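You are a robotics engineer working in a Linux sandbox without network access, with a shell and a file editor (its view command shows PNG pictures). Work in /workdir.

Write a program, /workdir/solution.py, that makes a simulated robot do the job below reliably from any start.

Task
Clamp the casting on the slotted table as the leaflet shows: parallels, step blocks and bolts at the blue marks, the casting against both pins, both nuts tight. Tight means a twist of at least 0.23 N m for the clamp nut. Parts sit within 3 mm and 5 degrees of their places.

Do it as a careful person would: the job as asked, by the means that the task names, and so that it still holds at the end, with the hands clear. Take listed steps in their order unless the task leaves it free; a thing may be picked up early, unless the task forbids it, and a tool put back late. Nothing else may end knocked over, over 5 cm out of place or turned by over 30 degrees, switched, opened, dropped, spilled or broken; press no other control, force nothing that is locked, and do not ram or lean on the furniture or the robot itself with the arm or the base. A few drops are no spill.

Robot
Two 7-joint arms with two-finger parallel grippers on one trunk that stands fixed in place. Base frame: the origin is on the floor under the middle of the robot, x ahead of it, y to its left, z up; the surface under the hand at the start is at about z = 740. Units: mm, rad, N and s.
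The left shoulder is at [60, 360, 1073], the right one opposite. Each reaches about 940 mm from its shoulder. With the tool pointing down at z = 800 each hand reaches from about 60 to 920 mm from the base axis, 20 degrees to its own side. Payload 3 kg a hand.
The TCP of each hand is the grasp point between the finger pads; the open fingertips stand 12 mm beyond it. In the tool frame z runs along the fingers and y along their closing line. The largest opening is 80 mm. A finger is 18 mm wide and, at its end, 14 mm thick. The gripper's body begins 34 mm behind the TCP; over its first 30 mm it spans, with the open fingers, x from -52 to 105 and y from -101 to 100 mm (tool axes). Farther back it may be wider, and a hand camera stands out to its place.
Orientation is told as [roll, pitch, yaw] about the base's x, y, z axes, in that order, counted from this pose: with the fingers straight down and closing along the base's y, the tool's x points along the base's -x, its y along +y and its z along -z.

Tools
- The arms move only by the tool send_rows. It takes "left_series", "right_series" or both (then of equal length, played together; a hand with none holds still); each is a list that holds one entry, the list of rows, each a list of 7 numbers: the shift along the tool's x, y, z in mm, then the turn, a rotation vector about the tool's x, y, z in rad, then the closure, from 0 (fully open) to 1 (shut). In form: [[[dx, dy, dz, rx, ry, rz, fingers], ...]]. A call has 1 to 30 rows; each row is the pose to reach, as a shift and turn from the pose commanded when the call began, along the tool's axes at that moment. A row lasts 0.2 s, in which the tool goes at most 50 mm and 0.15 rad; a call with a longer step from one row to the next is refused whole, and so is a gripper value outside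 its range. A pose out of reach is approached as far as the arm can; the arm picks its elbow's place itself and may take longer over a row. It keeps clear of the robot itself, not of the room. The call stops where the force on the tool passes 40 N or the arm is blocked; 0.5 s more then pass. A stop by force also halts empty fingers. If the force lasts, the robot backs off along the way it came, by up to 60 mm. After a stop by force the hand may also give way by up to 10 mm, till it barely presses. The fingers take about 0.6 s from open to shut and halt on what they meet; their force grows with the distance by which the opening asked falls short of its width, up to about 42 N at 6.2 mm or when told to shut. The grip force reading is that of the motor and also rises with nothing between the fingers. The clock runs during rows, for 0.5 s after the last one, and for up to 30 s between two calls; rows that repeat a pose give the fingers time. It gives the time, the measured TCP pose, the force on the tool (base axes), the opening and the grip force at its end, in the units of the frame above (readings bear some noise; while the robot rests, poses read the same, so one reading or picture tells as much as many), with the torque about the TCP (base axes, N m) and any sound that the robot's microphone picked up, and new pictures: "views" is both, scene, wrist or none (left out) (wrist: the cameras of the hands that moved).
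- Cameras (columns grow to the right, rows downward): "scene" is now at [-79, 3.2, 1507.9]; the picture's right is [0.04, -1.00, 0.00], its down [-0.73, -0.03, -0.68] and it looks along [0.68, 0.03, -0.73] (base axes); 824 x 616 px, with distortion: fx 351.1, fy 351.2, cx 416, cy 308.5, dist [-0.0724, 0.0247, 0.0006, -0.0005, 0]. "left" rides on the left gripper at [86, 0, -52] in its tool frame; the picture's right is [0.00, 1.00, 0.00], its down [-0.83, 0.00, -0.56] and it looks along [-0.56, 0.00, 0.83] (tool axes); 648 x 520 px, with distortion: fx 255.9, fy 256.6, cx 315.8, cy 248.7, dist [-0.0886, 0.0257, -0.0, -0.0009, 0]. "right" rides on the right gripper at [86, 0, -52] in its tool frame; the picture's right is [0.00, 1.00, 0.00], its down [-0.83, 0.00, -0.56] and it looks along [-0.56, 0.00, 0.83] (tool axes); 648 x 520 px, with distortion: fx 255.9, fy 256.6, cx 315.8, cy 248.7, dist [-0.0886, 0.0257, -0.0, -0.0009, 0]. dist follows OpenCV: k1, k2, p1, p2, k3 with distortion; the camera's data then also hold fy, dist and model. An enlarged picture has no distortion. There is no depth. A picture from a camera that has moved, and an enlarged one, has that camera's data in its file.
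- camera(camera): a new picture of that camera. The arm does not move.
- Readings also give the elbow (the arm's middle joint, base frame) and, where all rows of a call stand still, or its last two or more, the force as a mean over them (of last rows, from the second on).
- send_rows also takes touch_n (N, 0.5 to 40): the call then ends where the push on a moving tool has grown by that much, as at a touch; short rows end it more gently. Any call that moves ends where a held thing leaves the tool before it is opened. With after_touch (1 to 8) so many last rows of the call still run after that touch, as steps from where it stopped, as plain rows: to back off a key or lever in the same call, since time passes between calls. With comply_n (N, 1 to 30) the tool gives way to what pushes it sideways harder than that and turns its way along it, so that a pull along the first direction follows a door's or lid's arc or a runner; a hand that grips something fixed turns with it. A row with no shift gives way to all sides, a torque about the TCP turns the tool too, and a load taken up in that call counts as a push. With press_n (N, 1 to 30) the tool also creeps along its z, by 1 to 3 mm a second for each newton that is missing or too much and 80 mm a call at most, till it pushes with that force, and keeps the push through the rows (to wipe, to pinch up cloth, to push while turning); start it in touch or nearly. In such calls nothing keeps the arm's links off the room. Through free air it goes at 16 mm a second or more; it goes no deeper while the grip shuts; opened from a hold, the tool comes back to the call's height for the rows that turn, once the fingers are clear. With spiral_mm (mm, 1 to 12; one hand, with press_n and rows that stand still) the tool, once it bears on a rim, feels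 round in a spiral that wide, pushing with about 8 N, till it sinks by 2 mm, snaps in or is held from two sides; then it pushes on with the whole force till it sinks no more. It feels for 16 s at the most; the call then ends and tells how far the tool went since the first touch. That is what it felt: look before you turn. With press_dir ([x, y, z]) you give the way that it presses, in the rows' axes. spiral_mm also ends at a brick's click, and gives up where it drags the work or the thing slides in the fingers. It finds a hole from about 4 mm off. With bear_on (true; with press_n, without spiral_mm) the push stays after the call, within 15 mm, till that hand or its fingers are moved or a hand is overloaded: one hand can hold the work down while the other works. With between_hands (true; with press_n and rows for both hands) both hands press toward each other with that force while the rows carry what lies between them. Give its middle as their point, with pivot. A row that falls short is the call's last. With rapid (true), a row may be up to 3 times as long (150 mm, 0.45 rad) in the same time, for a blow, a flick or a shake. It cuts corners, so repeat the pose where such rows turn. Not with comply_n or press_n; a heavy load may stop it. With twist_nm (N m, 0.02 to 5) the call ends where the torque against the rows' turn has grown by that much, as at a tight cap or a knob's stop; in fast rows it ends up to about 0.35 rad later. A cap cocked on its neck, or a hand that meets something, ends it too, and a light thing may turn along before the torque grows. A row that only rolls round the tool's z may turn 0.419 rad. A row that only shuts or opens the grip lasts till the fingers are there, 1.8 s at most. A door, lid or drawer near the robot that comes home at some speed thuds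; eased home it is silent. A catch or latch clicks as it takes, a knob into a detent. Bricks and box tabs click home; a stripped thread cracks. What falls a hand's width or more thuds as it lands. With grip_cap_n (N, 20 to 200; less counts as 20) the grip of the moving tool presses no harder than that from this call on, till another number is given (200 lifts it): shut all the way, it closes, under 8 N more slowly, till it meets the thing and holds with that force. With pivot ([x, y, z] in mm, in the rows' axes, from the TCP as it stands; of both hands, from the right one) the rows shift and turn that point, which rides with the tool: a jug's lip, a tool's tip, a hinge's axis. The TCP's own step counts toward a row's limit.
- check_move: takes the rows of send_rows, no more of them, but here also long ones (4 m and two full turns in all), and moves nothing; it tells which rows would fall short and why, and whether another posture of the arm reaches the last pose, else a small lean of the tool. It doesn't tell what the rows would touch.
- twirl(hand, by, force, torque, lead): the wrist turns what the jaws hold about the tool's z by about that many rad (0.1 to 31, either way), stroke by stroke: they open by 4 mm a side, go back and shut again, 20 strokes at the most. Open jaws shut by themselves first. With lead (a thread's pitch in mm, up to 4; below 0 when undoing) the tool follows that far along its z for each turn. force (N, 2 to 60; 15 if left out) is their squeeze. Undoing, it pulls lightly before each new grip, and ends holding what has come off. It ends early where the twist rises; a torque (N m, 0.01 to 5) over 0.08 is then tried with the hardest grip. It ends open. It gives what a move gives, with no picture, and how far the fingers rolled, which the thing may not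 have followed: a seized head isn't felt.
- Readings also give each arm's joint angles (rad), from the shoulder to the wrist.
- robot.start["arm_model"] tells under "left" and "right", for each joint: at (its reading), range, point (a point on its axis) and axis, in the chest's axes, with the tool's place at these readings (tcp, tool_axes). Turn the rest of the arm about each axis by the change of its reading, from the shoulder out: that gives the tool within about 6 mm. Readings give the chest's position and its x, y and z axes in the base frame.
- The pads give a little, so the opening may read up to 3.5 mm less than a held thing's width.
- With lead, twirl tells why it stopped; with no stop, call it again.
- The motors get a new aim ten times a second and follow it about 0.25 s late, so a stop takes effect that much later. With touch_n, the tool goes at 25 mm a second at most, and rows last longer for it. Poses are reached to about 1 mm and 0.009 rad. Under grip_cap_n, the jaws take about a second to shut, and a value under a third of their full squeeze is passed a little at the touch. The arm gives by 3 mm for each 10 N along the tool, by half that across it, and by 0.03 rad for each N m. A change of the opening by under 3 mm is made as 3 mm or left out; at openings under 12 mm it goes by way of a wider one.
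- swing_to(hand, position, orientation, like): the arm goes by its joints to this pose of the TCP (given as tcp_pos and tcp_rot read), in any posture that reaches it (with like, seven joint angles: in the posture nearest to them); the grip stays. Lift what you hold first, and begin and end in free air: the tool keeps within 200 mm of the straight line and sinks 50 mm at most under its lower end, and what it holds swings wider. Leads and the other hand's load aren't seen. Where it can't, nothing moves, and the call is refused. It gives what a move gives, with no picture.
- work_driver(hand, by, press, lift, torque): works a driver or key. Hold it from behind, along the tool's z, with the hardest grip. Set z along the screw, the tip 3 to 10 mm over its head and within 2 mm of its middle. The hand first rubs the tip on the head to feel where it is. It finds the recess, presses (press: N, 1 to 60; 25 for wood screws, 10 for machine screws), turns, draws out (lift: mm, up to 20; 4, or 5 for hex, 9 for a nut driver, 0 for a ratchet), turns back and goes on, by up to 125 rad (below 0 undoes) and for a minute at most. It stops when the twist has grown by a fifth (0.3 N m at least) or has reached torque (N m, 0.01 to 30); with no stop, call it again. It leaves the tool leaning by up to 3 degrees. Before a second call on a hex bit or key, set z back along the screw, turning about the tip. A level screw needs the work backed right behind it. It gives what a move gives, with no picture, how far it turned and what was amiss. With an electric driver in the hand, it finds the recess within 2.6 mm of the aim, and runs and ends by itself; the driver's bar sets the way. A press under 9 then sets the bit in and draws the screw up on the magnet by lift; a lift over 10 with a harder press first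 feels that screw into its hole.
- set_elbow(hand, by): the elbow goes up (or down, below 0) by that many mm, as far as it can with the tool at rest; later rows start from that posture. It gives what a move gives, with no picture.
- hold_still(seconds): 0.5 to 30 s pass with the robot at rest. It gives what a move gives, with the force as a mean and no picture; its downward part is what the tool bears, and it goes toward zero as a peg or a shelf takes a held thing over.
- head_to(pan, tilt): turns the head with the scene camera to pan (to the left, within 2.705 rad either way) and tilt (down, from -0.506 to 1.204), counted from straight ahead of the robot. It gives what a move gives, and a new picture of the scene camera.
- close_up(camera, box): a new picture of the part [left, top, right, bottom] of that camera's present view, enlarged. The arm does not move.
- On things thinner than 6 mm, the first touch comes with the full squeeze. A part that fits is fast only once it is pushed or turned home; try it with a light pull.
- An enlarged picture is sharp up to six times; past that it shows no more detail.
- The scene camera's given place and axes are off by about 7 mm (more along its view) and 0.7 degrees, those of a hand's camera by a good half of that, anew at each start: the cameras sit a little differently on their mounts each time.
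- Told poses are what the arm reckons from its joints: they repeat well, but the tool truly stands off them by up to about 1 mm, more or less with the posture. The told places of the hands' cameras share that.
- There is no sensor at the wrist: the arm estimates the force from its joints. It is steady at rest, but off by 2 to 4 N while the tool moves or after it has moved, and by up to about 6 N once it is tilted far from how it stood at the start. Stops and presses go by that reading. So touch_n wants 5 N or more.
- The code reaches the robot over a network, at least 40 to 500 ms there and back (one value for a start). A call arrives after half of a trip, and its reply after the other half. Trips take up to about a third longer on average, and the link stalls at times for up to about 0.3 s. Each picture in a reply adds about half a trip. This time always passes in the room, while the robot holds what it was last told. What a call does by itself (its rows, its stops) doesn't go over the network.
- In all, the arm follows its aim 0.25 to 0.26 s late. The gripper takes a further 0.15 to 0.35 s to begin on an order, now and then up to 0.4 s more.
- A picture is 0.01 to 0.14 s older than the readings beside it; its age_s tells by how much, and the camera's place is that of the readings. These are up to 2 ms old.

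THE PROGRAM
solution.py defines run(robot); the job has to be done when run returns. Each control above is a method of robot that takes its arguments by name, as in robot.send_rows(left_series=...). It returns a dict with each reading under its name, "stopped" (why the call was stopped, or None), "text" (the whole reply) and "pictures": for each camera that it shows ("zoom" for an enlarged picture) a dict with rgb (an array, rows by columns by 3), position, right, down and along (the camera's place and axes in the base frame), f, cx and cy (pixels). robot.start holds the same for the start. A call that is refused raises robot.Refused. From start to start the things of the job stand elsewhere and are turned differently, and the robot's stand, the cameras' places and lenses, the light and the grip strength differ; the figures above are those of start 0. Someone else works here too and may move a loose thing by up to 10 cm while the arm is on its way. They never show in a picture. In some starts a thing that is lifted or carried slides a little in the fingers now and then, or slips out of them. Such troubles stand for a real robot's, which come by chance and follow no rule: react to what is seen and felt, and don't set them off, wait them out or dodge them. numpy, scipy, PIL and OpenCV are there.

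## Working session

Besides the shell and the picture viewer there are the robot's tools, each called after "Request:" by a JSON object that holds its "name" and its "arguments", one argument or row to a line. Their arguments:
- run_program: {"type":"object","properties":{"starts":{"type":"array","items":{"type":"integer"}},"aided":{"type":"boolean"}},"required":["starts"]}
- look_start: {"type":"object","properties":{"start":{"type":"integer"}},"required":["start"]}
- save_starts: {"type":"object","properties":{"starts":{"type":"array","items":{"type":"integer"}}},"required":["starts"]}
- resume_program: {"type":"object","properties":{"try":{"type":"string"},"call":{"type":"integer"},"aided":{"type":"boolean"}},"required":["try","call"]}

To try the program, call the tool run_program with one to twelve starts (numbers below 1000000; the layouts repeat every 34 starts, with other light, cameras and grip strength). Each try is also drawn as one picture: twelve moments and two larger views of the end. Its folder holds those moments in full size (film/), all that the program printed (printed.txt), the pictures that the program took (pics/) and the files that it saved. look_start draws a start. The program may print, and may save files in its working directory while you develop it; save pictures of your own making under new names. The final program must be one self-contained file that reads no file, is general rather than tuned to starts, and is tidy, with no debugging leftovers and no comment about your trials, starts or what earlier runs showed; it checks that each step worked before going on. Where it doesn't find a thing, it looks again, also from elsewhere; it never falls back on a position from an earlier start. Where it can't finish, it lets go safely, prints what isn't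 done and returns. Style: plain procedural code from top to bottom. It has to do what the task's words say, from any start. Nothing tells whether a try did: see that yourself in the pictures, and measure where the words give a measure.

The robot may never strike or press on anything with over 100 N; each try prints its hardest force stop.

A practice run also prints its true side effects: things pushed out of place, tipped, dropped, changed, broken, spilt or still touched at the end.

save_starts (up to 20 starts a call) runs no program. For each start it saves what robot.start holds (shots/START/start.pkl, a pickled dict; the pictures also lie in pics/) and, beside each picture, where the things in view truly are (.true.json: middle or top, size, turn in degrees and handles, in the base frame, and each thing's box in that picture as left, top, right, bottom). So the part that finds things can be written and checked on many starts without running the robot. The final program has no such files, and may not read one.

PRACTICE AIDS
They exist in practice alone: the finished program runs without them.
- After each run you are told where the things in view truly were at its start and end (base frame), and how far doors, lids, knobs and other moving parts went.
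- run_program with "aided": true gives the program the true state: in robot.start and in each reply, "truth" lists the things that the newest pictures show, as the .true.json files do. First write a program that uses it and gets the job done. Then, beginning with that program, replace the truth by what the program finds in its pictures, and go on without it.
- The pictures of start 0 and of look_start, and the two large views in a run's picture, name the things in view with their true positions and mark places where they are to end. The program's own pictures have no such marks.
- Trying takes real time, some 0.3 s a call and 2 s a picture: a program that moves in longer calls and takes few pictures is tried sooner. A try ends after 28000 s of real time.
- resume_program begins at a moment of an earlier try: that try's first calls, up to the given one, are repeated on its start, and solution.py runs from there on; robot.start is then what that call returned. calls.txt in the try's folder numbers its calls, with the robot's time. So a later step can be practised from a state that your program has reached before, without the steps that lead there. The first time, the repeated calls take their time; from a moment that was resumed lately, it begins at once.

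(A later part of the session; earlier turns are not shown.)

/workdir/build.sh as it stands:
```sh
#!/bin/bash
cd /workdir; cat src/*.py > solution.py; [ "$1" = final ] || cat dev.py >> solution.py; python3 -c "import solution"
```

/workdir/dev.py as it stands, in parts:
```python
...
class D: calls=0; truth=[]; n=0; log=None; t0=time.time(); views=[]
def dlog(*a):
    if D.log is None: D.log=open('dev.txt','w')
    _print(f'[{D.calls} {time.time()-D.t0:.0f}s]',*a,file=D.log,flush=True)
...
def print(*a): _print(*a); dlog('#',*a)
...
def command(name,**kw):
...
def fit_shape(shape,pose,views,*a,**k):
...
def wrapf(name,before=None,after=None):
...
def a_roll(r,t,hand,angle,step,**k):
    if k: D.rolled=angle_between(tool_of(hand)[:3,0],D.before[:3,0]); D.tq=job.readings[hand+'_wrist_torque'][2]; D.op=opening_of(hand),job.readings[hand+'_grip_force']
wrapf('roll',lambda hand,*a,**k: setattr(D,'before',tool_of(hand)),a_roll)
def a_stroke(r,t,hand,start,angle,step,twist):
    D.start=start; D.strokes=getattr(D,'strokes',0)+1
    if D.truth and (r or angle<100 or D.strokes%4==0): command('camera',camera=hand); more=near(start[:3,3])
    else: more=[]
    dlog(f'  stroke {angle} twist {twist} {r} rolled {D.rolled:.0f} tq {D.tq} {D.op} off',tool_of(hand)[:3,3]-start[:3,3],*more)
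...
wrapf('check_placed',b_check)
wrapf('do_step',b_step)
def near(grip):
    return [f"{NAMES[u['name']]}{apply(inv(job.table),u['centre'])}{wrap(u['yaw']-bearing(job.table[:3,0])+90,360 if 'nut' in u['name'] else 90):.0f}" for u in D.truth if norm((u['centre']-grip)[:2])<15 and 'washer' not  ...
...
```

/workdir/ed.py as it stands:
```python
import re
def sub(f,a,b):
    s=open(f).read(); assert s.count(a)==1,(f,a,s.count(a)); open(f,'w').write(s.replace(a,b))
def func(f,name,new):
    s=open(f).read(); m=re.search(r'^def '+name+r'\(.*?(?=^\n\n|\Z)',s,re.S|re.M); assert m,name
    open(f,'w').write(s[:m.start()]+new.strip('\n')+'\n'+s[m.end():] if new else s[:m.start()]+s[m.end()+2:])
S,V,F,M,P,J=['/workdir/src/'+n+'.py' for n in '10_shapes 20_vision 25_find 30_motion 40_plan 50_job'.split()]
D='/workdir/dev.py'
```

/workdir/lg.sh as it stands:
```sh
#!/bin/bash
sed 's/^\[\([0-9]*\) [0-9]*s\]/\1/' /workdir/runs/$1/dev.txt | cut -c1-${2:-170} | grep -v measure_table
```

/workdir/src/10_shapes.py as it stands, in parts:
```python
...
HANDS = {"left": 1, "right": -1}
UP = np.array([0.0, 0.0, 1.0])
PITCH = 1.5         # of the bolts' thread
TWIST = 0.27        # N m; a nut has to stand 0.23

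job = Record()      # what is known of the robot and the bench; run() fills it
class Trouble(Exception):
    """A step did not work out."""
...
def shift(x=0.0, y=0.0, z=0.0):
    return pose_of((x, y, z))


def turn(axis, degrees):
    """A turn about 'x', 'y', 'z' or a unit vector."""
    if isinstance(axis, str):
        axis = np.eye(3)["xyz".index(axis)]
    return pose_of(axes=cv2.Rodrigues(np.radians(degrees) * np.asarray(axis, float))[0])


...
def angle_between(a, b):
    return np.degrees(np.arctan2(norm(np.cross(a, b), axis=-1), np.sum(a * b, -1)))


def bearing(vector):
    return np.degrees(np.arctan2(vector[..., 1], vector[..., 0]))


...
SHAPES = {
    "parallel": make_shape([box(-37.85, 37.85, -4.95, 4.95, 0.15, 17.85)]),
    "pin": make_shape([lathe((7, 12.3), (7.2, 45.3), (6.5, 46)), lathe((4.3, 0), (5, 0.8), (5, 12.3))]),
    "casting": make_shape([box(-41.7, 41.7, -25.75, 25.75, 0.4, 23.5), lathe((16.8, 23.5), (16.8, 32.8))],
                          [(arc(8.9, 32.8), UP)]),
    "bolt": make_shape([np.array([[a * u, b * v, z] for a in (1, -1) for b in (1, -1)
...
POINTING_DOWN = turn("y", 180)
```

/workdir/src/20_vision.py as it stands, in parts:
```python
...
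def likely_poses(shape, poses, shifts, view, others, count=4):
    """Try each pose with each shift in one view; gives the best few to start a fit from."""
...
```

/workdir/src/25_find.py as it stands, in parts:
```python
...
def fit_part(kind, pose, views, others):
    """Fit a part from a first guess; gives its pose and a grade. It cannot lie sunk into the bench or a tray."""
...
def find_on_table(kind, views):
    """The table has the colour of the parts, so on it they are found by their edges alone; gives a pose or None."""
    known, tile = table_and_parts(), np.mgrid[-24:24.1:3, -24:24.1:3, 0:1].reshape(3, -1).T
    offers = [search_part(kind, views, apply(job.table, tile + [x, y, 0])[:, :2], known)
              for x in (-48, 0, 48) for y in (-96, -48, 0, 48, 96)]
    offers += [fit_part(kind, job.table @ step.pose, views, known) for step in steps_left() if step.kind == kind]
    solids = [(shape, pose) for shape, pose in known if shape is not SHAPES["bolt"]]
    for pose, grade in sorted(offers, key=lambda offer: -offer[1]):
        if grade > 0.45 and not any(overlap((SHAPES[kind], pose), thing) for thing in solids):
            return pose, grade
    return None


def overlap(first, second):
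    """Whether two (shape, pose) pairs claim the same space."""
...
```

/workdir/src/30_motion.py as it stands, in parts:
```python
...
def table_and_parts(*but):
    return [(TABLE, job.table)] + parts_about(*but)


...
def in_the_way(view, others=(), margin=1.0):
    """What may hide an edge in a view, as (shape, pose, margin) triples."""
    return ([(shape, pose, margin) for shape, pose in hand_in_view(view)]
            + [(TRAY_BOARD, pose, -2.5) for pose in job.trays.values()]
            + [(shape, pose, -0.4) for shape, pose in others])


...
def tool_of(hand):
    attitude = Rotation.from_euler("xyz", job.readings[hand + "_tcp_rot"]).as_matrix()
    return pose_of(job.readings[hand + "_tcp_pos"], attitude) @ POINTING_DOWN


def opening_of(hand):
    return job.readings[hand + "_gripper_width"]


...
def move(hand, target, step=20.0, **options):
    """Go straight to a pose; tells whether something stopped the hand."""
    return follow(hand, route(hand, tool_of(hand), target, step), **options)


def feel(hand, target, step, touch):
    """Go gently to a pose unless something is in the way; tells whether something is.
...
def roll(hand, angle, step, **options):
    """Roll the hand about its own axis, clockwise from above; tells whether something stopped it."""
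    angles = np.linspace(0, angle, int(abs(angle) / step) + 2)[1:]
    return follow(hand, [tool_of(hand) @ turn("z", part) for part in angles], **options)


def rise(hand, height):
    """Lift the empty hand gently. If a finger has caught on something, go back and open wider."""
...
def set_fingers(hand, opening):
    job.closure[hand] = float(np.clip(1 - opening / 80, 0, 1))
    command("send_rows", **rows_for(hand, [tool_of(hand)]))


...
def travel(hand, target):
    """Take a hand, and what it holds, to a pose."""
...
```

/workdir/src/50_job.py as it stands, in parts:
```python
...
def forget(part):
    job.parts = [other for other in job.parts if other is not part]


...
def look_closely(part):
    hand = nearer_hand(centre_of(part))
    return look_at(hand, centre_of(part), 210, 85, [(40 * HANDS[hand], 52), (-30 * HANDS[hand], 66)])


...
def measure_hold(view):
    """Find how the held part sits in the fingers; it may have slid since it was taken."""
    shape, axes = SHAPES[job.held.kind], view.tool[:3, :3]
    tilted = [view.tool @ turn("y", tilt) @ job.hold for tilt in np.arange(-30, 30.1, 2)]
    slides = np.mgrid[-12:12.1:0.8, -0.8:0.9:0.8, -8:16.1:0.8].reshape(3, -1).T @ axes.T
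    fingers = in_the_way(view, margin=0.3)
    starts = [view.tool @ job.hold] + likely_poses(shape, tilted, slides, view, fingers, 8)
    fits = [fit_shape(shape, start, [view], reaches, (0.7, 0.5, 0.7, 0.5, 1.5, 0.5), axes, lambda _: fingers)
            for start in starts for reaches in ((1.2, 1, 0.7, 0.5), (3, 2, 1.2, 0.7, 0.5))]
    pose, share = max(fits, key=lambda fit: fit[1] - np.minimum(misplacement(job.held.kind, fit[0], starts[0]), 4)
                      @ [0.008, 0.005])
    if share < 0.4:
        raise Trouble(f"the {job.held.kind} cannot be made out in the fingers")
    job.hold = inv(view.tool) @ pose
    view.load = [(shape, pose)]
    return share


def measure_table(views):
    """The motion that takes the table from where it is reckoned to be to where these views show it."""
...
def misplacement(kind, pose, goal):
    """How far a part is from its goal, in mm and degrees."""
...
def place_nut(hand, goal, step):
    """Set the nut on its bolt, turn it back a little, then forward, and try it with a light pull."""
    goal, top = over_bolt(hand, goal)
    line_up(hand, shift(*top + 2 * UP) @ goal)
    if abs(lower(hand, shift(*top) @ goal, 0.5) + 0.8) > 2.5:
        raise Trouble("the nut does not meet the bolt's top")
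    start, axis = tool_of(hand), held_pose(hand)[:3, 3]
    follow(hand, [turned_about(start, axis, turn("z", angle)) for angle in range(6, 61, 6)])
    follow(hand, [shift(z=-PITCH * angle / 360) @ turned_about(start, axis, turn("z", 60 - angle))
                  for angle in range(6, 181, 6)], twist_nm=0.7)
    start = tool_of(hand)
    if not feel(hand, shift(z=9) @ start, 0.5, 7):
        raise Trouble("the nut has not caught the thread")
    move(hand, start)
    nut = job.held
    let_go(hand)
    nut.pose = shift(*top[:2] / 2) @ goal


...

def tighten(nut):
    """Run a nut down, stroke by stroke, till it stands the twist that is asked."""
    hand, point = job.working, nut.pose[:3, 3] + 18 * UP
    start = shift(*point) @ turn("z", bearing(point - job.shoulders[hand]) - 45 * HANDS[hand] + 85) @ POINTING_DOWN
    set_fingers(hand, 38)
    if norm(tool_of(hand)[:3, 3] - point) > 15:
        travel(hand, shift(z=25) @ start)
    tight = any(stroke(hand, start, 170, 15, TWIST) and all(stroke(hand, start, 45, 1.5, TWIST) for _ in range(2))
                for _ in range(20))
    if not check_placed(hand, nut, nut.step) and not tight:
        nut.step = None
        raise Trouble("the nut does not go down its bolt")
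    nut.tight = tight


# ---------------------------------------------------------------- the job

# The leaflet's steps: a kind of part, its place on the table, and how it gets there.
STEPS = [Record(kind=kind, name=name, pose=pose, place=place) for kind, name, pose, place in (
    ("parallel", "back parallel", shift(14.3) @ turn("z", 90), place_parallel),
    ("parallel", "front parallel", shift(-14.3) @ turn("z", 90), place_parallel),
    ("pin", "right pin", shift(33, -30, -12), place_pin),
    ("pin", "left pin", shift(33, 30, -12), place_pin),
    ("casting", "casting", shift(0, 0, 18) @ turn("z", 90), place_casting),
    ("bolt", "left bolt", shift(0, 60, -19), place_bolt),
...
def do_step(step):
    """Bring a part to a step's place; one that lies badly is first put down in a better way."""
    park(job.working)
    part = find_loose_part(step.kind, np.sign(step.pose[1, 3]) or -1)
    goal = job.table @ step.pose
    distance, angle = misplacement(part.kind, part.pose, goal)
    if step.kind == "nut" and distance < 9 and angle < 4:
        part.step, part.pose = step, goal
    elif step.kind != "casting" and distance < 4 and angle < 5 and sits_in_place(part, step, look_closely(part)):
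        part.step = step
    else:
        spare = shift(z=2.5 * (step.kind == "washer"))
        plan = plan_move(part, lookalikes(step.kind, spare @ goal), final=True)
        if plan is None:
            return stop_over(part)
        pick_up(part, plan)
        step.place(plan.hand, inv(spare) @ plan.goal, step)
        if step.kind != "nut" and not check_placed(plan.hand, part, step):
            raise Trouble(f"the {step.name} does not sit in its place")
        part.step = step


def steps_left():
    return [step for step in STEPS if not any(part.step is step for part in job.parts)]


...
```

```bash
cd /workdir && python3 - <<'E'
from ed import *
sub(J,"""    starts = [view.tool @ job.hold] + likely_poses(shape, tilted, slides, view, fingers, 8)
""","""    starts = [view.tool @ job.hold]
    starts += likely_poses(shape, starts, slides, view, fingers, 2) + likely_poses(shape, tilted, slides, view, fingers, 8)
""")
sub(J,"""    pose, share = max(fits, key=lambda fit: fit[1] - np.minimum(misplacement(job.held.kind, fit[0], starts[0]), 4)
                      @ [0.008, 0.005])
""","""    changes = np.minimum([misplacement(job.held.kind, pose, starts[0]) for pose, _ in fits], (4, 5))
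    pose, share = fits[np.argmax([share for _, share in fits] - changes @ [0.025, 0.03])]
""")
sub(F,"""    offers += [fit_part(kind, job.table @ step.pose, views, known) for step in steps_left() if step.kind == kind]
    solids = [(shape, pose) for shape, pose in known if shape is not SHAPES["bolt"]]
    for pose, grade in sorted(offers, key=lambda offer: -offer[1]):
        if grade > 0.45 and not any(overlap((SHAPES[kind], pose), thing) for thing in solids):
            return pose, grade
    return None
""","""    solids = [(shape, pose) for shape, pose in known if shape is not SHAPES["bolt"]]
    offers = [offer for offer in offers if not any(overlap((SHAPES[kind], offer[0]), thing) for thing in solids)]
    offers += [fit_part(kind, job.table @ step.pose, views, known) for step in steps_left() if step.kind == kind]
    return max((offer for offer in offers if offer[1] > 0.45), key=lambda offer: offer[1], default=None)
""")
E
./lg.sh 021_start9 170 | grep -B9 -A12 "Mishap" | grep -v "  sits" | cut -c1-160 | head -90
```

```text
83   pick_up v22 parallel 0.95 err [-0.7  0.3 -0.4] tilt 0.8/0 dyaw 0.4
91   hold v23 0.7s 0.87 moved [-0.1  0.   1.4] [ 0.3 -1.1 -0.2] err [-0.2 -0.2 -0.5] tilt 1.1/0 dyaw -0.5
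95   lower 0.2
98 ==== STEP right pin
106 stock v25 0.5s strap0.75 pin0.85 bolt0.74 | pin err [-1.3  0.1  0.1] tilt 0.0/0 dyaw -1.8
107 plan pin 1.0s right cost 4.2 w 14 open 26 at [ 0.   0.  32.9] lean 0/0
110   pick_up v27 pin 0.86 err [-1.1  0.2 -0. ] tilt 0.2/0 dyaw -1.8
116 STOP send_rows stopped in row 1 (right hand): the held thing left the tool; the commanded pose is now the measured one
116 # Mishap: the pin slipped out.
117 == survey [ 566.5 -436.   740. ]
123 stock v28 1.4s washer0.82 strap0.79 nut0.83 bolt0.69 block0.48 pin0.79 
123 == inspect
129 stock v30 0.2s nut0.83 block0.82 
129 ==== STEP right pin
137 stock v32 0.5s strap0.73 bolt0.70 pin0.83 | pin err [-1.3 -0.4  0.1] tilt 0.0/0 dyaw 8.0
138 plan pin 1.0s right cost 4.3 w 14 open 26 at [ 0.   0.  32.9] lean 0/0
141   pick_up v34 pin 0.86 err [-1.5 -0.3 -0.1] tilt 0.2/0 dyaw 8.0
149   hold v35 0.6s 0.79 moved [-0.  0.  1.] [ 0.1 -1.3  0. ] err [-0.7 -0.1 -0.3] tilt 1.1/0 dyaw 7.2
154   lower 0.5
--
255 ==== STEP right bolt
263 stock v52 0.6s washer0.75 strap0.75 bolt0.71 | bolt err [-1.1 -0.1 -0.5] tilt 0.0/0 dyaw 4.9
264 plan bolt 2.2s right cost 4.9 w 10 open 22 at [ 0.   0.  80.5] lean 0/0
267   pick_up v54 bolt 0.79 err [-1.1 -0.6 -0.5] tilt 0.3/0 dyaw 4.3
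275   hold v55 0.8s 0.79 moved [ 0.  -0.3 -0.1] [0.1 0.3 0.1] err [-0.9 -0.5 -0. ] tilt 0.6/0 dyaw 3.5
279   lower 1.4
287 !!!! FAULT 9,right bolt,short
291 # Mishap: the right bolt does not sit in its place.
292 == survey [ 682.5 -148.4  740. ]
298 stock v57 1.1s washer0.85 strap0.71 nut0.42 bolt0.60 block0.55 washer0.80 strap0.78 block0.70 
298 == inspect
304 stock v59 0.4s nut0.42 bolt0.66 block0.84 
304   on table nut 5s None
304 ==== STEP right bolt
312 stock v61 0.6s bolt0.71 block0.78 | bolt err [-0.6  0.2 -0.5] tilt 0.0/0 dyaw 3.6
313 plan bolt 1.9s right cost 4.8 w 10 open 22 at [ 0.   0.  80.5] lean 0/0
316   pick_up v63 bolt 0.83 err [-0.3  0.1 -0.6] tilt 0.5/0 dyaw 3.3
324 ==== STEP right step block
332 stock v65 0.8s block0.76 | block err [-1.6 -0.6  0. ] tilt 90.0/90 dyaw -4.1
332 plan block 0.1s None
332 plan block 0.3s None
333 plan block 1.3s right cost 15.7 w 36 open 48 at [ 6.   8.7 29.9] lean 30/45
336   pick_up v67 block 0.91 err [-1.2 -0.1 -0.7] tilt 90.0/90 dyaw -4.6
344   hold v68 0.7s 0.92 moved [-1.2  0.1  1.7] [-0.1 -0.8  0. ] err [-0.1  0.3 -0.8] tilt 14.3/15 dyaw -0.6
350   lower 4.3
350 # Mishap: something is under the block.
355   lower 169.3
357 == survey [510.4 -79.  740. ]
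363 stock v69 1.8s washer0.77 nut0.63 washer0.78 nut0.86 block0.75 
363 == inspect
369 stock v71 0.2s nut0.63 
369 ==== STEP right step block
377 stock v73 0.6s nut0.63 block0.87 | block err [-0.6 -0.9  0. ] tilt 0.0/0 dyaw -0.6
378 plan block 2.7s right cost 8.4 w 24 open 36 at [-5.3  0.  29.1] lean 5/5
381   pick_up v75 block 0.89 err [-0.4 -0.2 -0.7] tilt 0.5/0 dyaw -0.3
```

```bash
cd /workdir && grep -l twirl runs/*/calls.txt; grep -h -i "twirl" runs/0[01]*/dev.txt runs/0[01]*/printed.txt 2>/dev/null | cut -c1-220 | head -30; echo; grep -h "PROFILE\|STOP twirl" runs/021*/dev.txt | sed 's/time:.*left_mean[^ ]* *[a-z]*//' | cut -c1-200
```

```text
runs/010_start0/calls.txt
runs/014_start0/calls.txt
runs/015_start0/calls.txt
runs/015_start5/calls.txt
runs/017_start15/calls.txt
runs/017_start5/calls.txt
runs/017_start8/calls.txt
runs/021_start12/calls.txt
runs/021_start9/calls.txt
[526 696s] # TWIRL None ['stopped', 'text', 'time', 'fingers rolled', 'strokes', 'truth', 'pictures'] th: 37.3
[527 786s] # TWIRL None ['stopped', 'text', 'time', 'fingers rolled', 'strokes', 'truth', 'pictures'] h: 37.3
[528 890s] # TWIRL None ['stopped', 'text', 'time', 'fingers rolled', 'strokes', 'truth', 'pictures'] dth: 37.3
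[2 422s] STOP twirl the jaws are shut, and hold nothing
[4 424s] STOP twirl the jaws are shut, and hold nothing
[6 425s] STOP twirl the jaws are shut, and hold nothing
[492 791s] # TWIRL ['time: 1054.0', 'fingers rolled: 19.548', 'strokes: 7'] [-0.25, 0.12, -0.06] [-0.1, 2.0, -0.7] [-2.   0.8  3.9] -60.59559549473645
[494 873s] # TWIRL ['time: 1120.5', 'fingers rolled: 15.708', 'strokes: 6'] [-0.13, 0.3, -0.16] [1.8, 0.5, -0.6] [-4.3 -0.5  2.2] -60.996665951328026
[496 956s] STOP twirl the twist at the wrist rose to the torque asked for
[496 956s] # TWIRL ['time: 1175.8', 'fingers rolled: 7.627', 'strokes: 5', 'stopped: the twist at the wrist rose to the torque asked for'] [-0.16, 0.02, -0.21] [0.1, 2.4, -1.2] [-5.2 -0.3  3.1] 37.84917102804277
[498 959s] # TWIRL ['time: 1177.9', "left joints allow a turn about the tool's z of: [2.094, -4.712]"] [-0.33, -0.02, -0.13] [-2.4, 4.1, 1.1] [-5.2 -0.3  3. ] 37.84917102804277
[500 968s] # TWIRL ['time: 1180.1', "left joints allow a turn about the tool's z of: [2.094, -4.712]", 'stopped in row 3 (left hand): the torque grew by the amount asked; the commanded pose is now the measured one'] [-0.
[451 641s] # TWIRL ['time: 853.4', 'fingers rolled: 19.722', 'strokes: 7'] [-0.04, -0.07, 0.12] [-1.3, -0.1, -0.1] [-0.4  1.5  1.7] -68.10134261095021
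[453 741s] # TWIRL ['time: 917.8', 'fingers rolled: 15.708', 'strokes: 6'] [0.19, -0.04, 0.19] [-0.9, -1.8, -0.8] [-0.2 -0.6 -1.4] -68.50241306754181
[455 811s] STOP twirl the twist at the wrist rose to the torque asked for
[455 811s] # TWIRL ['time: 958.2', 'fingers rolled: 5.603', 'strokes: 4', 'stopped: the twist at the wrist rose to the torque asked for'] [0.05, 0.0, 0.15] [-0.6, -0.7, 2.2] [ 0.3  0.  -1.9] -35.32815672946714
[457 815s] # TWIRL ['time: 960.3', "left joints allow a turn about the tool's z of: [0.873, -6.109]"] [0.16, 0.03, 0.13] [-1.0, -0.1, 3.0] [ 0.3  0.  -1.8] -35.32815672946714
[459 821s] # TWIRL ['time: 961.9', "left joints allow a turn about the tool's z of: [0.873, -6.109]", 'stopped in row 4 (left hand): the torque grew by the amount asked; the commanded pose is now the measured one'] [-0.0
[605 796s]   twirl 5.201 4 tq 0.26 f [-0.6, 0.5, -0.2] off [0.5 0.1 4.9] yaw 96.5 bolt[ 0.3 59.9 25. ]-6 strap[ 0.1 69.  48. ]0 nut[ 0.3 59.9 73. ]137
[608 831s]   twirl 5.201 3 tq 0.17 f [0.1, -1.0, -0.3] off [0.9 1.2 4.3] yaw -21.5 bolt[-0.7 60.  25. ]-5 strap[ 0.1 69.  48. ]0 nut[-0.7 60.  72. ]-161
[611 873s]   twirl 5.201 3 tq 0.2 f [-0.7, 0.4, -3.2] off [-0.4  0.3  3.1] yaw 40.3 bolt[-0.7 60.  25. ]-6 strap[-0.9 69.  48. ]-1 nut[-0.7 60.  71. ]-98
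[614 915s]   twirl 5.201 4 tq 0.25 f [0.3, -0.4, -1.4] off [0.  0.2 1.7] yaw 102.1 bolt[-0.7 60.  25. ]-6 strap[-0.9 69.  48. ]-1 nut[-1.6 60.1 69. ]-36
[617 946s]   twirl 5.201 3 tq 0.2 f [-0.8, -1.9, -2.2] off [0.  0.7 0.7] yaw -15.7 bolt[-1.6 60.1 25. ]-6 strap[-0.9 69.  48. ]-1 nut[-1.6 60.1 68. ]26
[620 995s]   twirl 5.201 3 tq 0.25 f [-1.3, -1.3, -1.5] off [-0.9 -0.4 -1.2] yaw 45.8 bolt[-1.6 60.1 26. ]-6 strap[-0.9 69.  48. ]-1 nut[-1.6 60.1 68. ]90
[623 1053s]   twirl 5.201 4 tq 0.27 f [-1.3, 0.0, -1.7] off [-0.5 -0.2  0.3] yaw 107.7 bolt[-1.6 60.1 26. ]-6 strap[-0.9 69.  48. ]-2 nut[-1.6 60.1 68. ]25
[626 1097s]   twirl 5.201 3 tq 0.2 f [-1.1, 1.4, -0.4] off [-0.9 -0.1  0.7] yaw -9.9 bolt[-1.6 60.1 26. ]-6 strap[-0.9 69.  48. ]-2 nut[-1.6 60.1 68. ]23
[629 1148s]   twirl 5.201 3 tq 0.14 f [-1.1, 2.7, -1.9] off [-0.8 -0.5  1.2] yaw 53.1 bolt[-1.6 60.1 26. ]-6 strap[-0.9 69.  48. ]-2 nut[-1.6 60.1 68. ]19
[632 1201s]   twirl 5.201 4 tq 0.14 f [0.5, 0.2, -2.7] off [-1.   0.4  0.8] yaw 115.2 bolt[-1.6 60.1 26. ]-6 strap[-0.9 69.  48. ]-3 nut[-1.6 60.1 68. ]18
[635 1238s]   twirl 5.201 3 tq 0.22 f [0.3, 0.4, -2.6] off [-2.1 -0.   0.8] yaw -2.4 bolt[-1.6 60.1 26. ]-6 strap[-0.9 69.  48. ]-3 nut[-1.6 60.1 68. ]17
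[670 1363s]   twirl 5.201 3 tq 0.25 f [0.4, 1.8, -0.8] off [-0.2 -0.9  5.7] yaw 150.6 bolt[ -0.4 -60.4  25. ]-6 strap[ -0.  -68.5  48. ]1 nut[ -0.4 -60.4  73. ]129

[1097 1426s]   PROFILE free 0.1/1.5:2 0.1/15:22 0.15/1.5:12 0.15/15:- 0.2/1.5:- 0.2/15:- 0.25/1.5:41 0.25/15:-
[1120 1440s]   PROFILE False 0.11 0.02 0.07 -0.01 0.08 0.04 -0.01 0.18 0.08 0.05 0.07 0.15 0.02 0.13 0.02 0.06 -0.02 0.21 after 0.2
[1143 1526s]   PROFILE True 0.13 0.19 0.38 0.29 0.25 0.09 0.20 0.07 0.05 0.12 0.01 -0.11 -0.07 -0.09 0.08 0.25 0.17 0.20 after 0.0
[1145 1550s] STOP twirl the twist at the wrist rose to the torque asked for
[1145 1550s]   PROFILE twirl 0.3 : [0.95, 0.52, -1.34] | left_wrist_torque: [-0.27, 0.19, -0.16] | left_gripper_width: 33.5 | left_grip_force: 0.1 | left_joint an 0.192 2
[1148 1569s]   PROFILE twirl 0.4 : [1.02, 0.43, -1.24] | left_wrist_torque: [-0.24, 0.25, -0.11] | left_gripper_width: 33.5 | left_grip_force: 0.2 | left_joint an 1.501 2
[1346 2036s]   PROFILE free 0.1/1.5:8 0.1/15:- 0.15/1.5:- 0.15/15:1 0.2/1.5:- 0.2/15:11 0.25/1.5:- 0.25/15:-
[1369 2049s]   PROFILE False -0.08 -0.17 -0.12 -0.25 -0.06 -0.20 -0.21 -0.05 -0.23 -0.02 -0.16 0.05 -0.07 -0.08 -0.12 -0.25 -0.19 -0.17 after -0.18
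[1392 2114s]   PROFILE True -0.11 -0.18 0.00 0.15 -0.15 0.27 0.03 0.10 -0.04 -0.06 0.06 -0.26 -0.10 -0.23 -0.26 0.10 0.08 0.11 after -0.22
[1394 2141s] STOP twirl the twist at the wrist rose to the torque asked for
[1394 2141s]   PROFILE twirl 0.3 : [1.4, 0.63, 0.34] | left_wrist_torque: [-0.25, -0.06, -0.07] | left_gripper_width: 42.8 | left_grip_force: 0.0 | left_joint angles: [ 0.192 2
[1397 2161s]   PROFILE twirl 0.4 : [2.17, 0.6, -1.15] | left_wrist_torque: [-0.55, 0.14, -0.14] | left_gripper_width: 42.6 | left_grip_force: 0.1 | left_joint angles: [ 1.501 2
[680 1042s]   PROFILE free 0.1/1.5:- 0.1/15:- 0.15/1.5:- 0.15/15:- 0.2/1.5:- 0.2/15:66 0.25/1.5:- 0.25/15:32
[703 1057s]   PROFILE False 0.08 0.12 0.00 0.04 0.05 0.06 -0.03 0.00 0.04 -0.01 0.11 -0.03 0.03 0.03 -0.02 0.16 -0.05 -0.01 after -0.01
[726 1132s]   PROFILE True 0.23 0.36 0.13 0.11 0.03 -0.03 0.06 -0.05 0.11 0.05 0.06 0.21 0.11 0.06 0.23 0.15 0.27 0.17 after 0.03
[728 1147s]   PROFILE twirl 0.3 : [-0.2, -0.17, -0.4] | left_wrist_torque: [0.04, 0.01, -0.1] | left_gripper_width: 32.7 | left_grip_force: 0.2 | left_joint angles 1.501 2
[731 1164s]   PROFILE twirl 0.4 : [-2.1, -0.36, 0.22] | left_wrist_torque: [0.07, -0.23, -0.06] | left_gripper_width: 32.7 | left_grip_force: 0.1 | left_joint angle 1.501 2
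[879 1509s]   PROFILE free 0.1/1.5:20 0.1/15:- 0.15/1.5:- 0.15/15:153 0.2/1.5:- 0.2/15:- 0.25/1.5:- 0.25/15:-
[902 1526s]   PROFILE False 0.07 0.12 0.04 0.08 0.02 0.06 0.05 0.06 0.05 -0.03 -0.06 0.04 0.06 0.05 0.01 0.06 -0.11 0.08 after 0.06
[925 1611s]   PROFILE True 0.16 0.04 0.00 -0.04 0.22 0.25 0.24 0.17 0.18 0.23 0.26 0.24 0.16 0.11 0.10 -0.02 0.07 0.07 after 0.07
[927 1638s] STOP twirl the twist at the wrist rose to the torque asked for
[927 1638s]   PROFILE twirl 0.3 : [-0.94, -0.62, -0.53] | left_wrist_torque: [0.06, -0.25, 0.05] | left_gripper_width: 42.9 | left_grip_force: 0.1 | left_joint a 0.297 2
[930 1658s]   PROFILE twirl 0.4 : [-0.69, 2.04, -0.02] | left_wrist_torque: [-0.31, -0.13, -0.04] | left_gripper_width: 43.2 | left_grip_force: 0.1 | left_joint angl 1.501 2
```

```bash
cd /workdir && for s in 9 16; do ./lg.sh 021_start$s 200 | grep "stroke\|STEP.*nut\|sits.*nut\|lower" | tail -32 | cut -c1-175; echo; done
```

```text
544 ==== STEP right nut
570   lower -1.8
585   stroke 170 twist 0.27 True rolled 142 tq 0.19 (26.7, 23.8) off [ 0.2 -1.3 -1.1] bolt[  1.2 -60.7  26.2]-1 strap[  0.4 -70.7  49.2]2 nut[  1.2 -60.7  75.2]140
593   stroke 45 twist 0.27 False rolled 45 tq -0.17 (27.6, 24.1) off [-0.9  0.1 -0.2] bolt[  1.2 -60.7  26.2]-5 strap[  0.4 -70.7  49.2]2 nut[  1.2 -60.7  75.2]95
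599   stroke 170 twist 0.27 False rolled 170 tq 0.01 (26.7, 23.9) off [ 0.6 -0.4  0.4]
606   stroke 170 twist 0.27 False rolled 170 tq -0.1 (27.6, 23.9) off [-0.3  0.1  0.2] bolt[  1.2 -60.7  26.2]-5 strap[  0.4 -70.7  49.2]1 nut[  1.2 -60.7  73.2]120
612   stroke 170 twist 0.27 False rolled 170 tq 0.16 (27.6, 23.8) off [ 0.1 -0.3 -0.2]
618   stroke 170 twist 0.27 False rolled 170 tq -0.08 (27.0, 23.9) off [-0.4  0.2  0.6]
624   stroke 170 twist 0.27 False rolled 170 tq -0.05 (27.6, 24.0) off [-0.1  1.  -0.3]
631   stroke 170 twist 0.27 False rolled 170 tq -0.07 (27.3, 24.1) off [0.7 0.4 0.6] bolt[  1.2 -60.7  26.2]-4 strap[  0.4 -70.7  49.2]1 nut[  1.2 -60.7  70.2]163
638   stroke 170 twist 0.27 True rolled 91 tq 0.1 (26.7, 24.2) off [-0.3 -0.  -0.1] bolt[  1.2 -60.7  26.2]-1 strap[  0.4 -70.7  49.2]1 nut[  1.2 -60.7  70.2]71
645   stroke 45 twist 0.27 True rolled 9 tq 0.2 (26.7, 23.9) off [ 0.6 -0.2  0.4] bolt[  1.2 -60.7  26.2]-5 strap[  0.4 -70.7  49.2]1 nut[  1.2 -60.7  70.2]62
652   stroke 45 twist 0.27 True rolled 6 tq 0.16 (27.3, 24.5) off [0.4 0.8 1. ] bolt[  1.2 -60.7  26.2]-5 strap[  0.4 -70.7  49.2]1 nut[  1.2 -60.7  70.2]57
735   sits v107 right nut True 0.84 [-0.7  0.3  0.1] 0.1 true [-0.2 -0.2 -0. ] 19 tilt 0
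735 ==== STEP left nut
761   lower -1.1
775   stroke 170 twist 0.27 False rolled 170 tq -0.03 (26.7, 24.3) off [ 0.1 -0.2 -0.2] bolt[ 0.4 58.7 26.2]-4 strap[ 0.1 67.8 49.2]1 nut[ 0.4 58.7 75.2]-151
781   stroke 170 twist 0.27 False rolled 170 tq 0.02 (27.6, 23.6) off [-0.4  0.1  0.5]
787   stroke 170 twist 0.27 False rolled 170 tq 0.08 (27.3, 23.8) off [ 0.1 -0.3  0.6]
793   stroke 170 twist 0.27 False rolled 170 tq -0.06 (26.7, 23.9) off [ 0.4 -0.8 -0.2]
800   stroke 170 twist 0.27 False rolled 170 tq 0.07 (27.6, 24.8) off [-0.6  0.1  0.3] bolt[ 0.4 58.7 26.2]-4 strap[ 0.1 67.8 49.2]1 nut[ 0.4 58.7 72.2]-109
806   stroke 170 twist 0.27 False rolled 170 tq 0.11 (27.3, 23.9) off [-0.1 -0.1  0.2]
812   stroke 170 twist 0.27 False rolled 170 tq 0.05 (27.0, 23.7) off [ 0.5 -0.1  1. ]
818   stroke 170 twist 0.27 False rolled 170 tq 0.14 (27.6, 24.0) off [0.2 0.1 0.3]
825   stroke 170 twist 0.27 False rolled 170 tq 0.07 (26.7, 23.8) off [-0.1 -0.7  0.1] bolt[ 0.5 59.7 26.2]-5 strap[ 0.1 67.8 49.2]1 nut[ 0.5 59.7 69.2]-61
831   stroke 170 twist 0.27 False rolled 170 tq 0.09 (27.3, 24.0) off [ 0.2  0.2 -0.4]
838   stroke 170 twist 0.27 True rolled 162 tq -0.09 (26.7, 23.7) off [ 0.3 -0.2  0. ] bolt[-0.6 58.8 27.2]-5 strap[ 0.1 67.8 49.2]1 nut[-0.5 58.8 69.2]-23
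845   stroke 45 twist 0.27 True rolled 12 tq -0.02 (26.7, 24.1) off [-0.2  0.5  0.5] bolt[-0.6 58.8 27.2]-5 strap[ 0.1 67.8 49.2]1 nut[-0.5 58.8 69.2]-23
852   stroke 45 twist 0.27 True rolled 13 tq -0.16 (26.7, 23.7) off [ 0.6  0.4 -0.1] bolt[-0.6 58.8 27.2]-5 strap[ 0.1 67.8 49.2]1 nut[-0.5 58.8 69.2]-23
934   sits v112 left nut True 0.85 [-1.  -0.1 -0. ] 0.0 true [-0.8 -0.7 -0. ] -32 tilt 0
940   sits v113 right nut True 0.84 [-0.3 -0.6  0. ] 0.1 true [-0.2 -0.2 -0. ] 19 tilt 0
940   sits v113 left nut True 0.85 [-1.2 -0.5  0.1] 0.0 true [-0.8 -0.7 -0. ] -32 tilt 0

630   stroke 170 twist 0.27 False rolled 170 tq 0.18 (27.5, 26.7) off [-0.2 -0.4 -0. ]
636   stroke 170 twist 0.27 False rolled 170 tq 0.14 (27.4, 27.3) off [-0.7 -0.5  0.2]
642   stroke 170 twist 0.27 False rolled 170 tq 0.11 (26.9, 27.0) off [0.8 0.3 0.7]
649   stroke 170 twist 0.27 False rolled 170 tq 0.05 (27.4, 26.9) off [0.5 0.1 0.5] bolt[  1.2 -59.2  25.5]-5 strap[  1.4 -69.4  48.5]-1 nut[  1.2 -59.2  69.5]-1
655   stroke 170 twist 0.27 False rolled 170 tq 0.1 (27.2, 26.6) off [-0.   0.4  0.1]
661   stroke 170 twist 0.27 False rolled 170 tq 0.14 (26.9, 27.7) off [ 0.2  0.2 -0.1]
668   stroke 170 twist 0.27 True rolled 161 tq -0.11 (26.9, 26.6) off [-1.2  1.4 -0.5] bolt[  1.2 -59.2  26.5]-5 strap[  1.4 -69.4  48.5]-1 nut[  1.2 -59.2  68.5]-123
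675   stroke 45 twist 0.27 True rolled 10 tq 0.02 (26.7, 26.7) off [-0.5  1.4  0.1] bolt[  1.2 -59.2  26.5]-5 strap[  1.4 -69.4  48.5]-1 nut[  1.2 -59.2  68.5]-123
682   stroke 45 twist 0.27 True rolled 11 tq 0.11 (26.7, 27.3) off [0.5 0.4 0.3] bolt[  1.2 -59.2  26.5]-5 strap[  1.4 -69.4  48.5]-1 nut[  1.2 -59.2  68.5]-123
684   sits v112 right nut True 0.86 [-0.4  0.1  0. ] 0.1 true [ 0.4  0.6 -0. ] -33 tilt 0
684 ==== STEP left nut
718   sits v118 right nut True 0.85 [-0.1 -0.   0.1] 0.1 true [ 0.4  0.6 -0. ] -33 tilt 0
718 ==== STEP left nut
744   lower -0.2
758   stroke 170 twist 0.27 True rolled 24 tq 0.04 (27.2, 26.9) off [-0.3  0.5 -0.6] bolt[ 0.3 60.6 25.5]3 strap[ 0.2 69.8 48.5]-0 nut[ 0.3 60.6 74.5]-14
766   stroke 45 twist 0.27 False rolled 45 tq 0.07 (26.9, 27.0) off [-0.1  0.5  0.2] bolt[ 1.3 60.8 25.5]-5 strap[ 0.2 69.8 48.5]-0 nut[ 1.3 60.8 74.5]-59
773   stroke 170 twist 0.27 False rolled 170 tq -0.01 (27.5, 27.2) off [ 0.9  0.1 -0.4] bolt[ 1.3 60.8 25.5]-5 strap[ 0.2 69.8 48.5]-0 nut[ 1.3 60.8 73.5]131
779   stroke 170 twist 0.27 False rolled 170 tq 0.01 (26.9, 27.6) off [-0.3  0.1 -0.4]
785   stroke 170 twist 0.27 False rolled 170 tq 0.1 (27.4, 26.8) off [ 0.5 -0.   0.6]
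791   stroke 170 twist 0.27 False rolled 170 tq 0.09 (27.4, 27.4) off [-0.1 -0.2  0.4]
798   stroke 170 twist 0.27 False rolled 170 tq 0.02 (26.9, 27.7) off [ 0.1  0.4 -0.7] bolt[ 1.3 60.8 25.5]-5 strap[ 0.2 69.8 48.5]-0 nut[ 1.3 60.8 71.5]175
804   stroke 170 twist 0.27 False rolled 170 tq 0.09 (27.5, 27.5) off [-0.7 -0.1 -0.4]
810   stroke 170 twist 0.27 False rolled 171 tq -0.02 (27.4, 27.0) off [-0.3 -0.3 -0.1]
816   stroke 170 twist 0.27 False rolled 170 tq 0.14 (26.7, 27.0) off [1.1 0.3 0.2]
823   stroke 170 twist 0.27 False rolled 170 tq 0.05 (27.4, 26.8) off [ 0.9 -0.6 -0. ] bolt[ 1.3 60.8 25.5]-3 strap[ 1.2 70.  48.5]1 nut[ 1.3 60.8 68.5]-142
829   stroke 170 twist 0.27 False rolled 170 tq 0.09 (27.0, 26.9) off [ 0.8 -0.2 -0.5]
836   stroke 170 twist 0.27 True rolled 84 tq 0.17 (26.9, 26.7) off [ 0.8 -0.1 -0.2] bolt[ 1.3 60.8 26.5]-5 strap[ 1.2 70.  48.5]1 nut[ 1.3 60.8 68.5]-39
843   stroke 45 twist 0.27 True rolled 1 tq -0.05 (27.0, 26.8) off [0.7 0.1 0.2] bolt[ 1.3 60.8 26.5]-5 strap[ 1.2 70.  48.5]1 nut[ 1.3 60.8 68.5]-39
850   stroke 45 twist 0.27 True rolled 0 tq -0.05 (27.0, 27.1) off [0.2 0.1 0.1] bolt[ 1.3 60.8 26.5]-5 strap[ 1.2 70.  48.5]1 nut[ 1.3 60.8 68.5]-39
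852   sits v124 left nut True 0.86 [0.9 0.2 0. ] 0.1 true [ 0.4  0.6 -0. ] -39 tilt 0
858   sits v125 right nut True 0.84 [-0.3  0.1  0.1] 0.1 true [ 0.4  0.6 -0. ] -33 tilt 0
858   sits v125 left nut True 0.85 [ 0.5 -0.3  0. ] 0.0 true [ 0.4  0.6 -0. ] -39 tilt 0
```

```bash
cd /workdir && python3 - <<'E'
import glob,re
for f in sorted(glob.glob('runs/01[89]*/dev.txt')+glob.glob('runs/02*/dev.txt')):
    tot=None; out=[]
    for l in open(f):
        if 'STEP' in l and 'nut' in l:
            if tot: print(f[5:-8],name,low,out,'total',tot,'grip',g)
            tot=0; out=[]; name=l.split('STEP')[1].strip()
        elif tot is not None and '  lower' in l: low=l.split()[-1]
        m=re.search(r'stroke (\d+) twist [\d.]+ (\w+) rolled (\d+) tq \S+ \(([\d.]+), ([\d.]+)\)',l)
        if m:
            tot+=int(m[3]); g=m[5]
            b=re.search(r'bolt\[.*?([\d.]+) ?\]',l); n=re.search(r'nut\[.*?([\d.]+) ?\](-?\d+)',l)
            if tot>1500 and b and n: out.append(f"{tot}{'T' if m[2]=='True' else ''}:{float(n[1])-float(b[1]):.0f}/{n[2]}")
    if tot: print(f[5:-8],name,low,out,'total',tot,'grip',g)
E
```

```text
018_start0 left nut -0.7 ['1833T:42/-23', '1867T:42/-44', '1872T:42/-45', '1875T:42/-45', '1879T:42/-44', '1882T:42/-44', '1927:42/-61', '1972:42/-64'] total 1972 grip 41.8
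018_start0 right nut -0.8 ['1700:43/-92', '1873T:42/117', '1875T:42/117', '1878T:42/117', '1879T:42/117', '1880T:42/117', '1897T:42/116', '1922T:42/109', '1967:42/99'] total 1967 grip 42.1
018_start14 left nut -0.9 ['1858T:42/-71', '1865T:42/-71', '1875T:42/-72', '1882T:42/-72', '1890T:42/-72', '1899T:42/-73', '1944:42/-75', '1989:42/-77'] total 1989 grip 29.1
018_start14 right nut -0.8 ['1700:43/77', '1851T:42/-77', '1853T:42/-77', '1855T:42/-78', '1856T:42/-77', '1858T:42/-78', '1903:42/-88', '1948:42/-90', '1993:42/-92'] total 1993 grip 28.8
018_start9 left nut -0.8 ['2040:42/-32', '2156T:42/-33', '2201:42/-34', '2518T:42/-35', '2563:42/-36', '2589T:42/-36', '2634:42/-37', '2666T:42/-37', '2711:42/-38', '2716T:42/-38', '2761:42/-39', '2931:42/-39', '3101T:42/-39', '3102T:42/-39', '3147:42/-40', '3192:42/-41', '3237:42/-42'] total 3237 grip 24.0
018_start9 right nut -1.5 ['2113:42/-126', '2395T:42/-127', '2415T:42/-127', '2437T:42/-128', '2456T:42/-128', '2473T:42/-128', '2518:42/-129', '2563:42/-129', '2608:42/-129'] total 2608 grip 23.9Traceback (most recent call last):
  File "<stdin>", line 11, in <module>
TypeError: unsupported operand type(s) for +=: 'NoneType' and 'int'
```

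```bash
cd /workdir && python3 - <<'E'
from ed import *
sub(J,"""    nut.pose = shift(*top[:2] / 2) @ goal
""","""    nut.pose = shift(*top[:2] / 2, top[2] - PITCH / 2) @ goal
""")
func(J,'stroke','''
def stroke(hand, nut, start, angle, **options):
    """Grip a nut anew with the hardest grip and turn it by an angle; tells whether the hand was stopped.

    The open hand makes the first degrees, so that the wrist's own friction does not count as twist.
    """
    move(hand, start @ turn("z", -5))
    move(hand, start)
    set_fingers(hand, 0)
    if not 24 < opening_of(hand) < 30:
        set_fingers(hand, 38)
        forget(nut)
        raise Trouble("the nut is not on its bolt")
    stopped = roll(hand, angle, 12, **options)
    set_fingers(hand, 38)
    roll(hand, -angle_between(tool_of(hand)[:3, 0], start[:3, 0]), 22)
    return stopped


def gap_under(nut):
    """How far a nut is seen to stand above its seat."""
    views, others = look_closely(nut), table_and_parts(nut)
    seat = measure_table(views) @ job.table @ nut.step.pose
    fits = [fit_shape(SHAPES["nut"], shift(z=height) @ seat, views, (2, 1.5, 1, 0.7), (1.5, 1.5, 2, 0.3, 0.3, 0.1),
                      others=lambda view: in_the_way(view, others)) for height in (0, 2, 4, 6, 8)]
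    pose, share = max(fits, key=lambda fit: fit[1])
    if share < 0.4:
        forget(nut)
        raise Trouble("the nut is not on its bolt")
    return max(0.0, pose[2, 3] - seat[2, 3])
''')
func(J,'tighten','''
def tighten(nut):
    """Run a nut down and on till the hardest grip slips on it; then see that it stands the twist and is down.

    The arm's reading of the twist is too unsteady to find the seat by, so the turns are counted.
    """
    hand, seat = job.working, np.r_[nut.pose[:2, 3], (job.table @ nut.step.pose)[2, 3]]
    start = shift(*seat + 18 * UP) @ turn("z", bearing(seat - job.shoulders[hand]) - 45 * HANDS[hand] + 85) @ POINTING_DOWN
    set_fingers(hand, 38)
    if norm(tool_of(hand)[:3, 3] - start[:3, 3]) > 15:
        travel(hand, shift(z=28) @ start)
        if feel(hand, start, 2.5, 8):
            raise Trouble("the fingers met something at the nut")
    angle = (nut.pose[2, 3] - seat[2] + BOLT_PLAY) / PITCH * 360
    strokes = int(angle / 172) + 1
    for _ in range(strokes):
        stroke(hand, nut, start, angle / strokes)
    twisted = any(stroke(hand, nut, start, 90, twist_nm=TWIST) for _ in range(4))
    rise(hand, 45)
    nut.pose[2, 3] = seat[2] + gap_under(nut)
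    if nut.pose[2, 3] > seat[2] + 1:
        raise Trouble("the nut is not down on its washer")
    nut.tight = twisted
''')
sub(J,"""        part.step, part.pose = step, goal
""","""        part.step, part.pose = step, shift(z=max(0.0, part.pose[2, 3] - goal[2, 3])) @ goal
""")
sub(S,"""TWIST = 0.27        # N m; a nut has to stand 0.23
""","""BOLT_PLAY = 1.7     # how far a nut may draw its bolt up before it is tight, with some to spare
TWIST = 0.26        # N m; a nut has to stand 0.23
""")
s=open(D).read()
a=s.index('def a_stroke('); b=s.index("wrapf('do_step',b_step)")
s=s[:a]+'''def a_stroke(r,t,hand,nut,start,angle,**k):
    D.strokes=getattr(D,'strokes',0)+1
    if D.truth and (r or k or D.strokes%13 in(10,11,12,0)): command('camera',camera=hand); more=near(start[:3,3])
    else: more=[]
    if more or k or r: dlog(f'  stroke {D.strokes} {angle:.0f} {k} {r} rolled {D.rolled:.0f} {D.op} off',tool_of(hand)[:3,3]-start[:3,3],*more)
    if os.path.exists('/workdir/probe') and D.strokes in(7,9,10):
        rise(hand,45); gap_under(nut); set_fingers(hand,38); travel(hand,shift(z=28)@start); feel(hand,start,2.5,8)
wrapf('stroke',None,a_stroke)
wrapf('tighten',lambda nut: setattr(D,'strokes',0))
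wrapf('gap_under',None,lambda r,t,nut: dlog(f'  GAP v{D.n} {r:.2f}',*near(nut.pose[:3,3])))
'''+s[b:]
s=s.replace("    if k: D.rolled=","    if angle>0: D.rolled=")
open(D,'w').write(s)
E
./build.sh && echo ok; touch probe; grep -n "twirl\|PROFILE" dev.py
```

```text
ok
```

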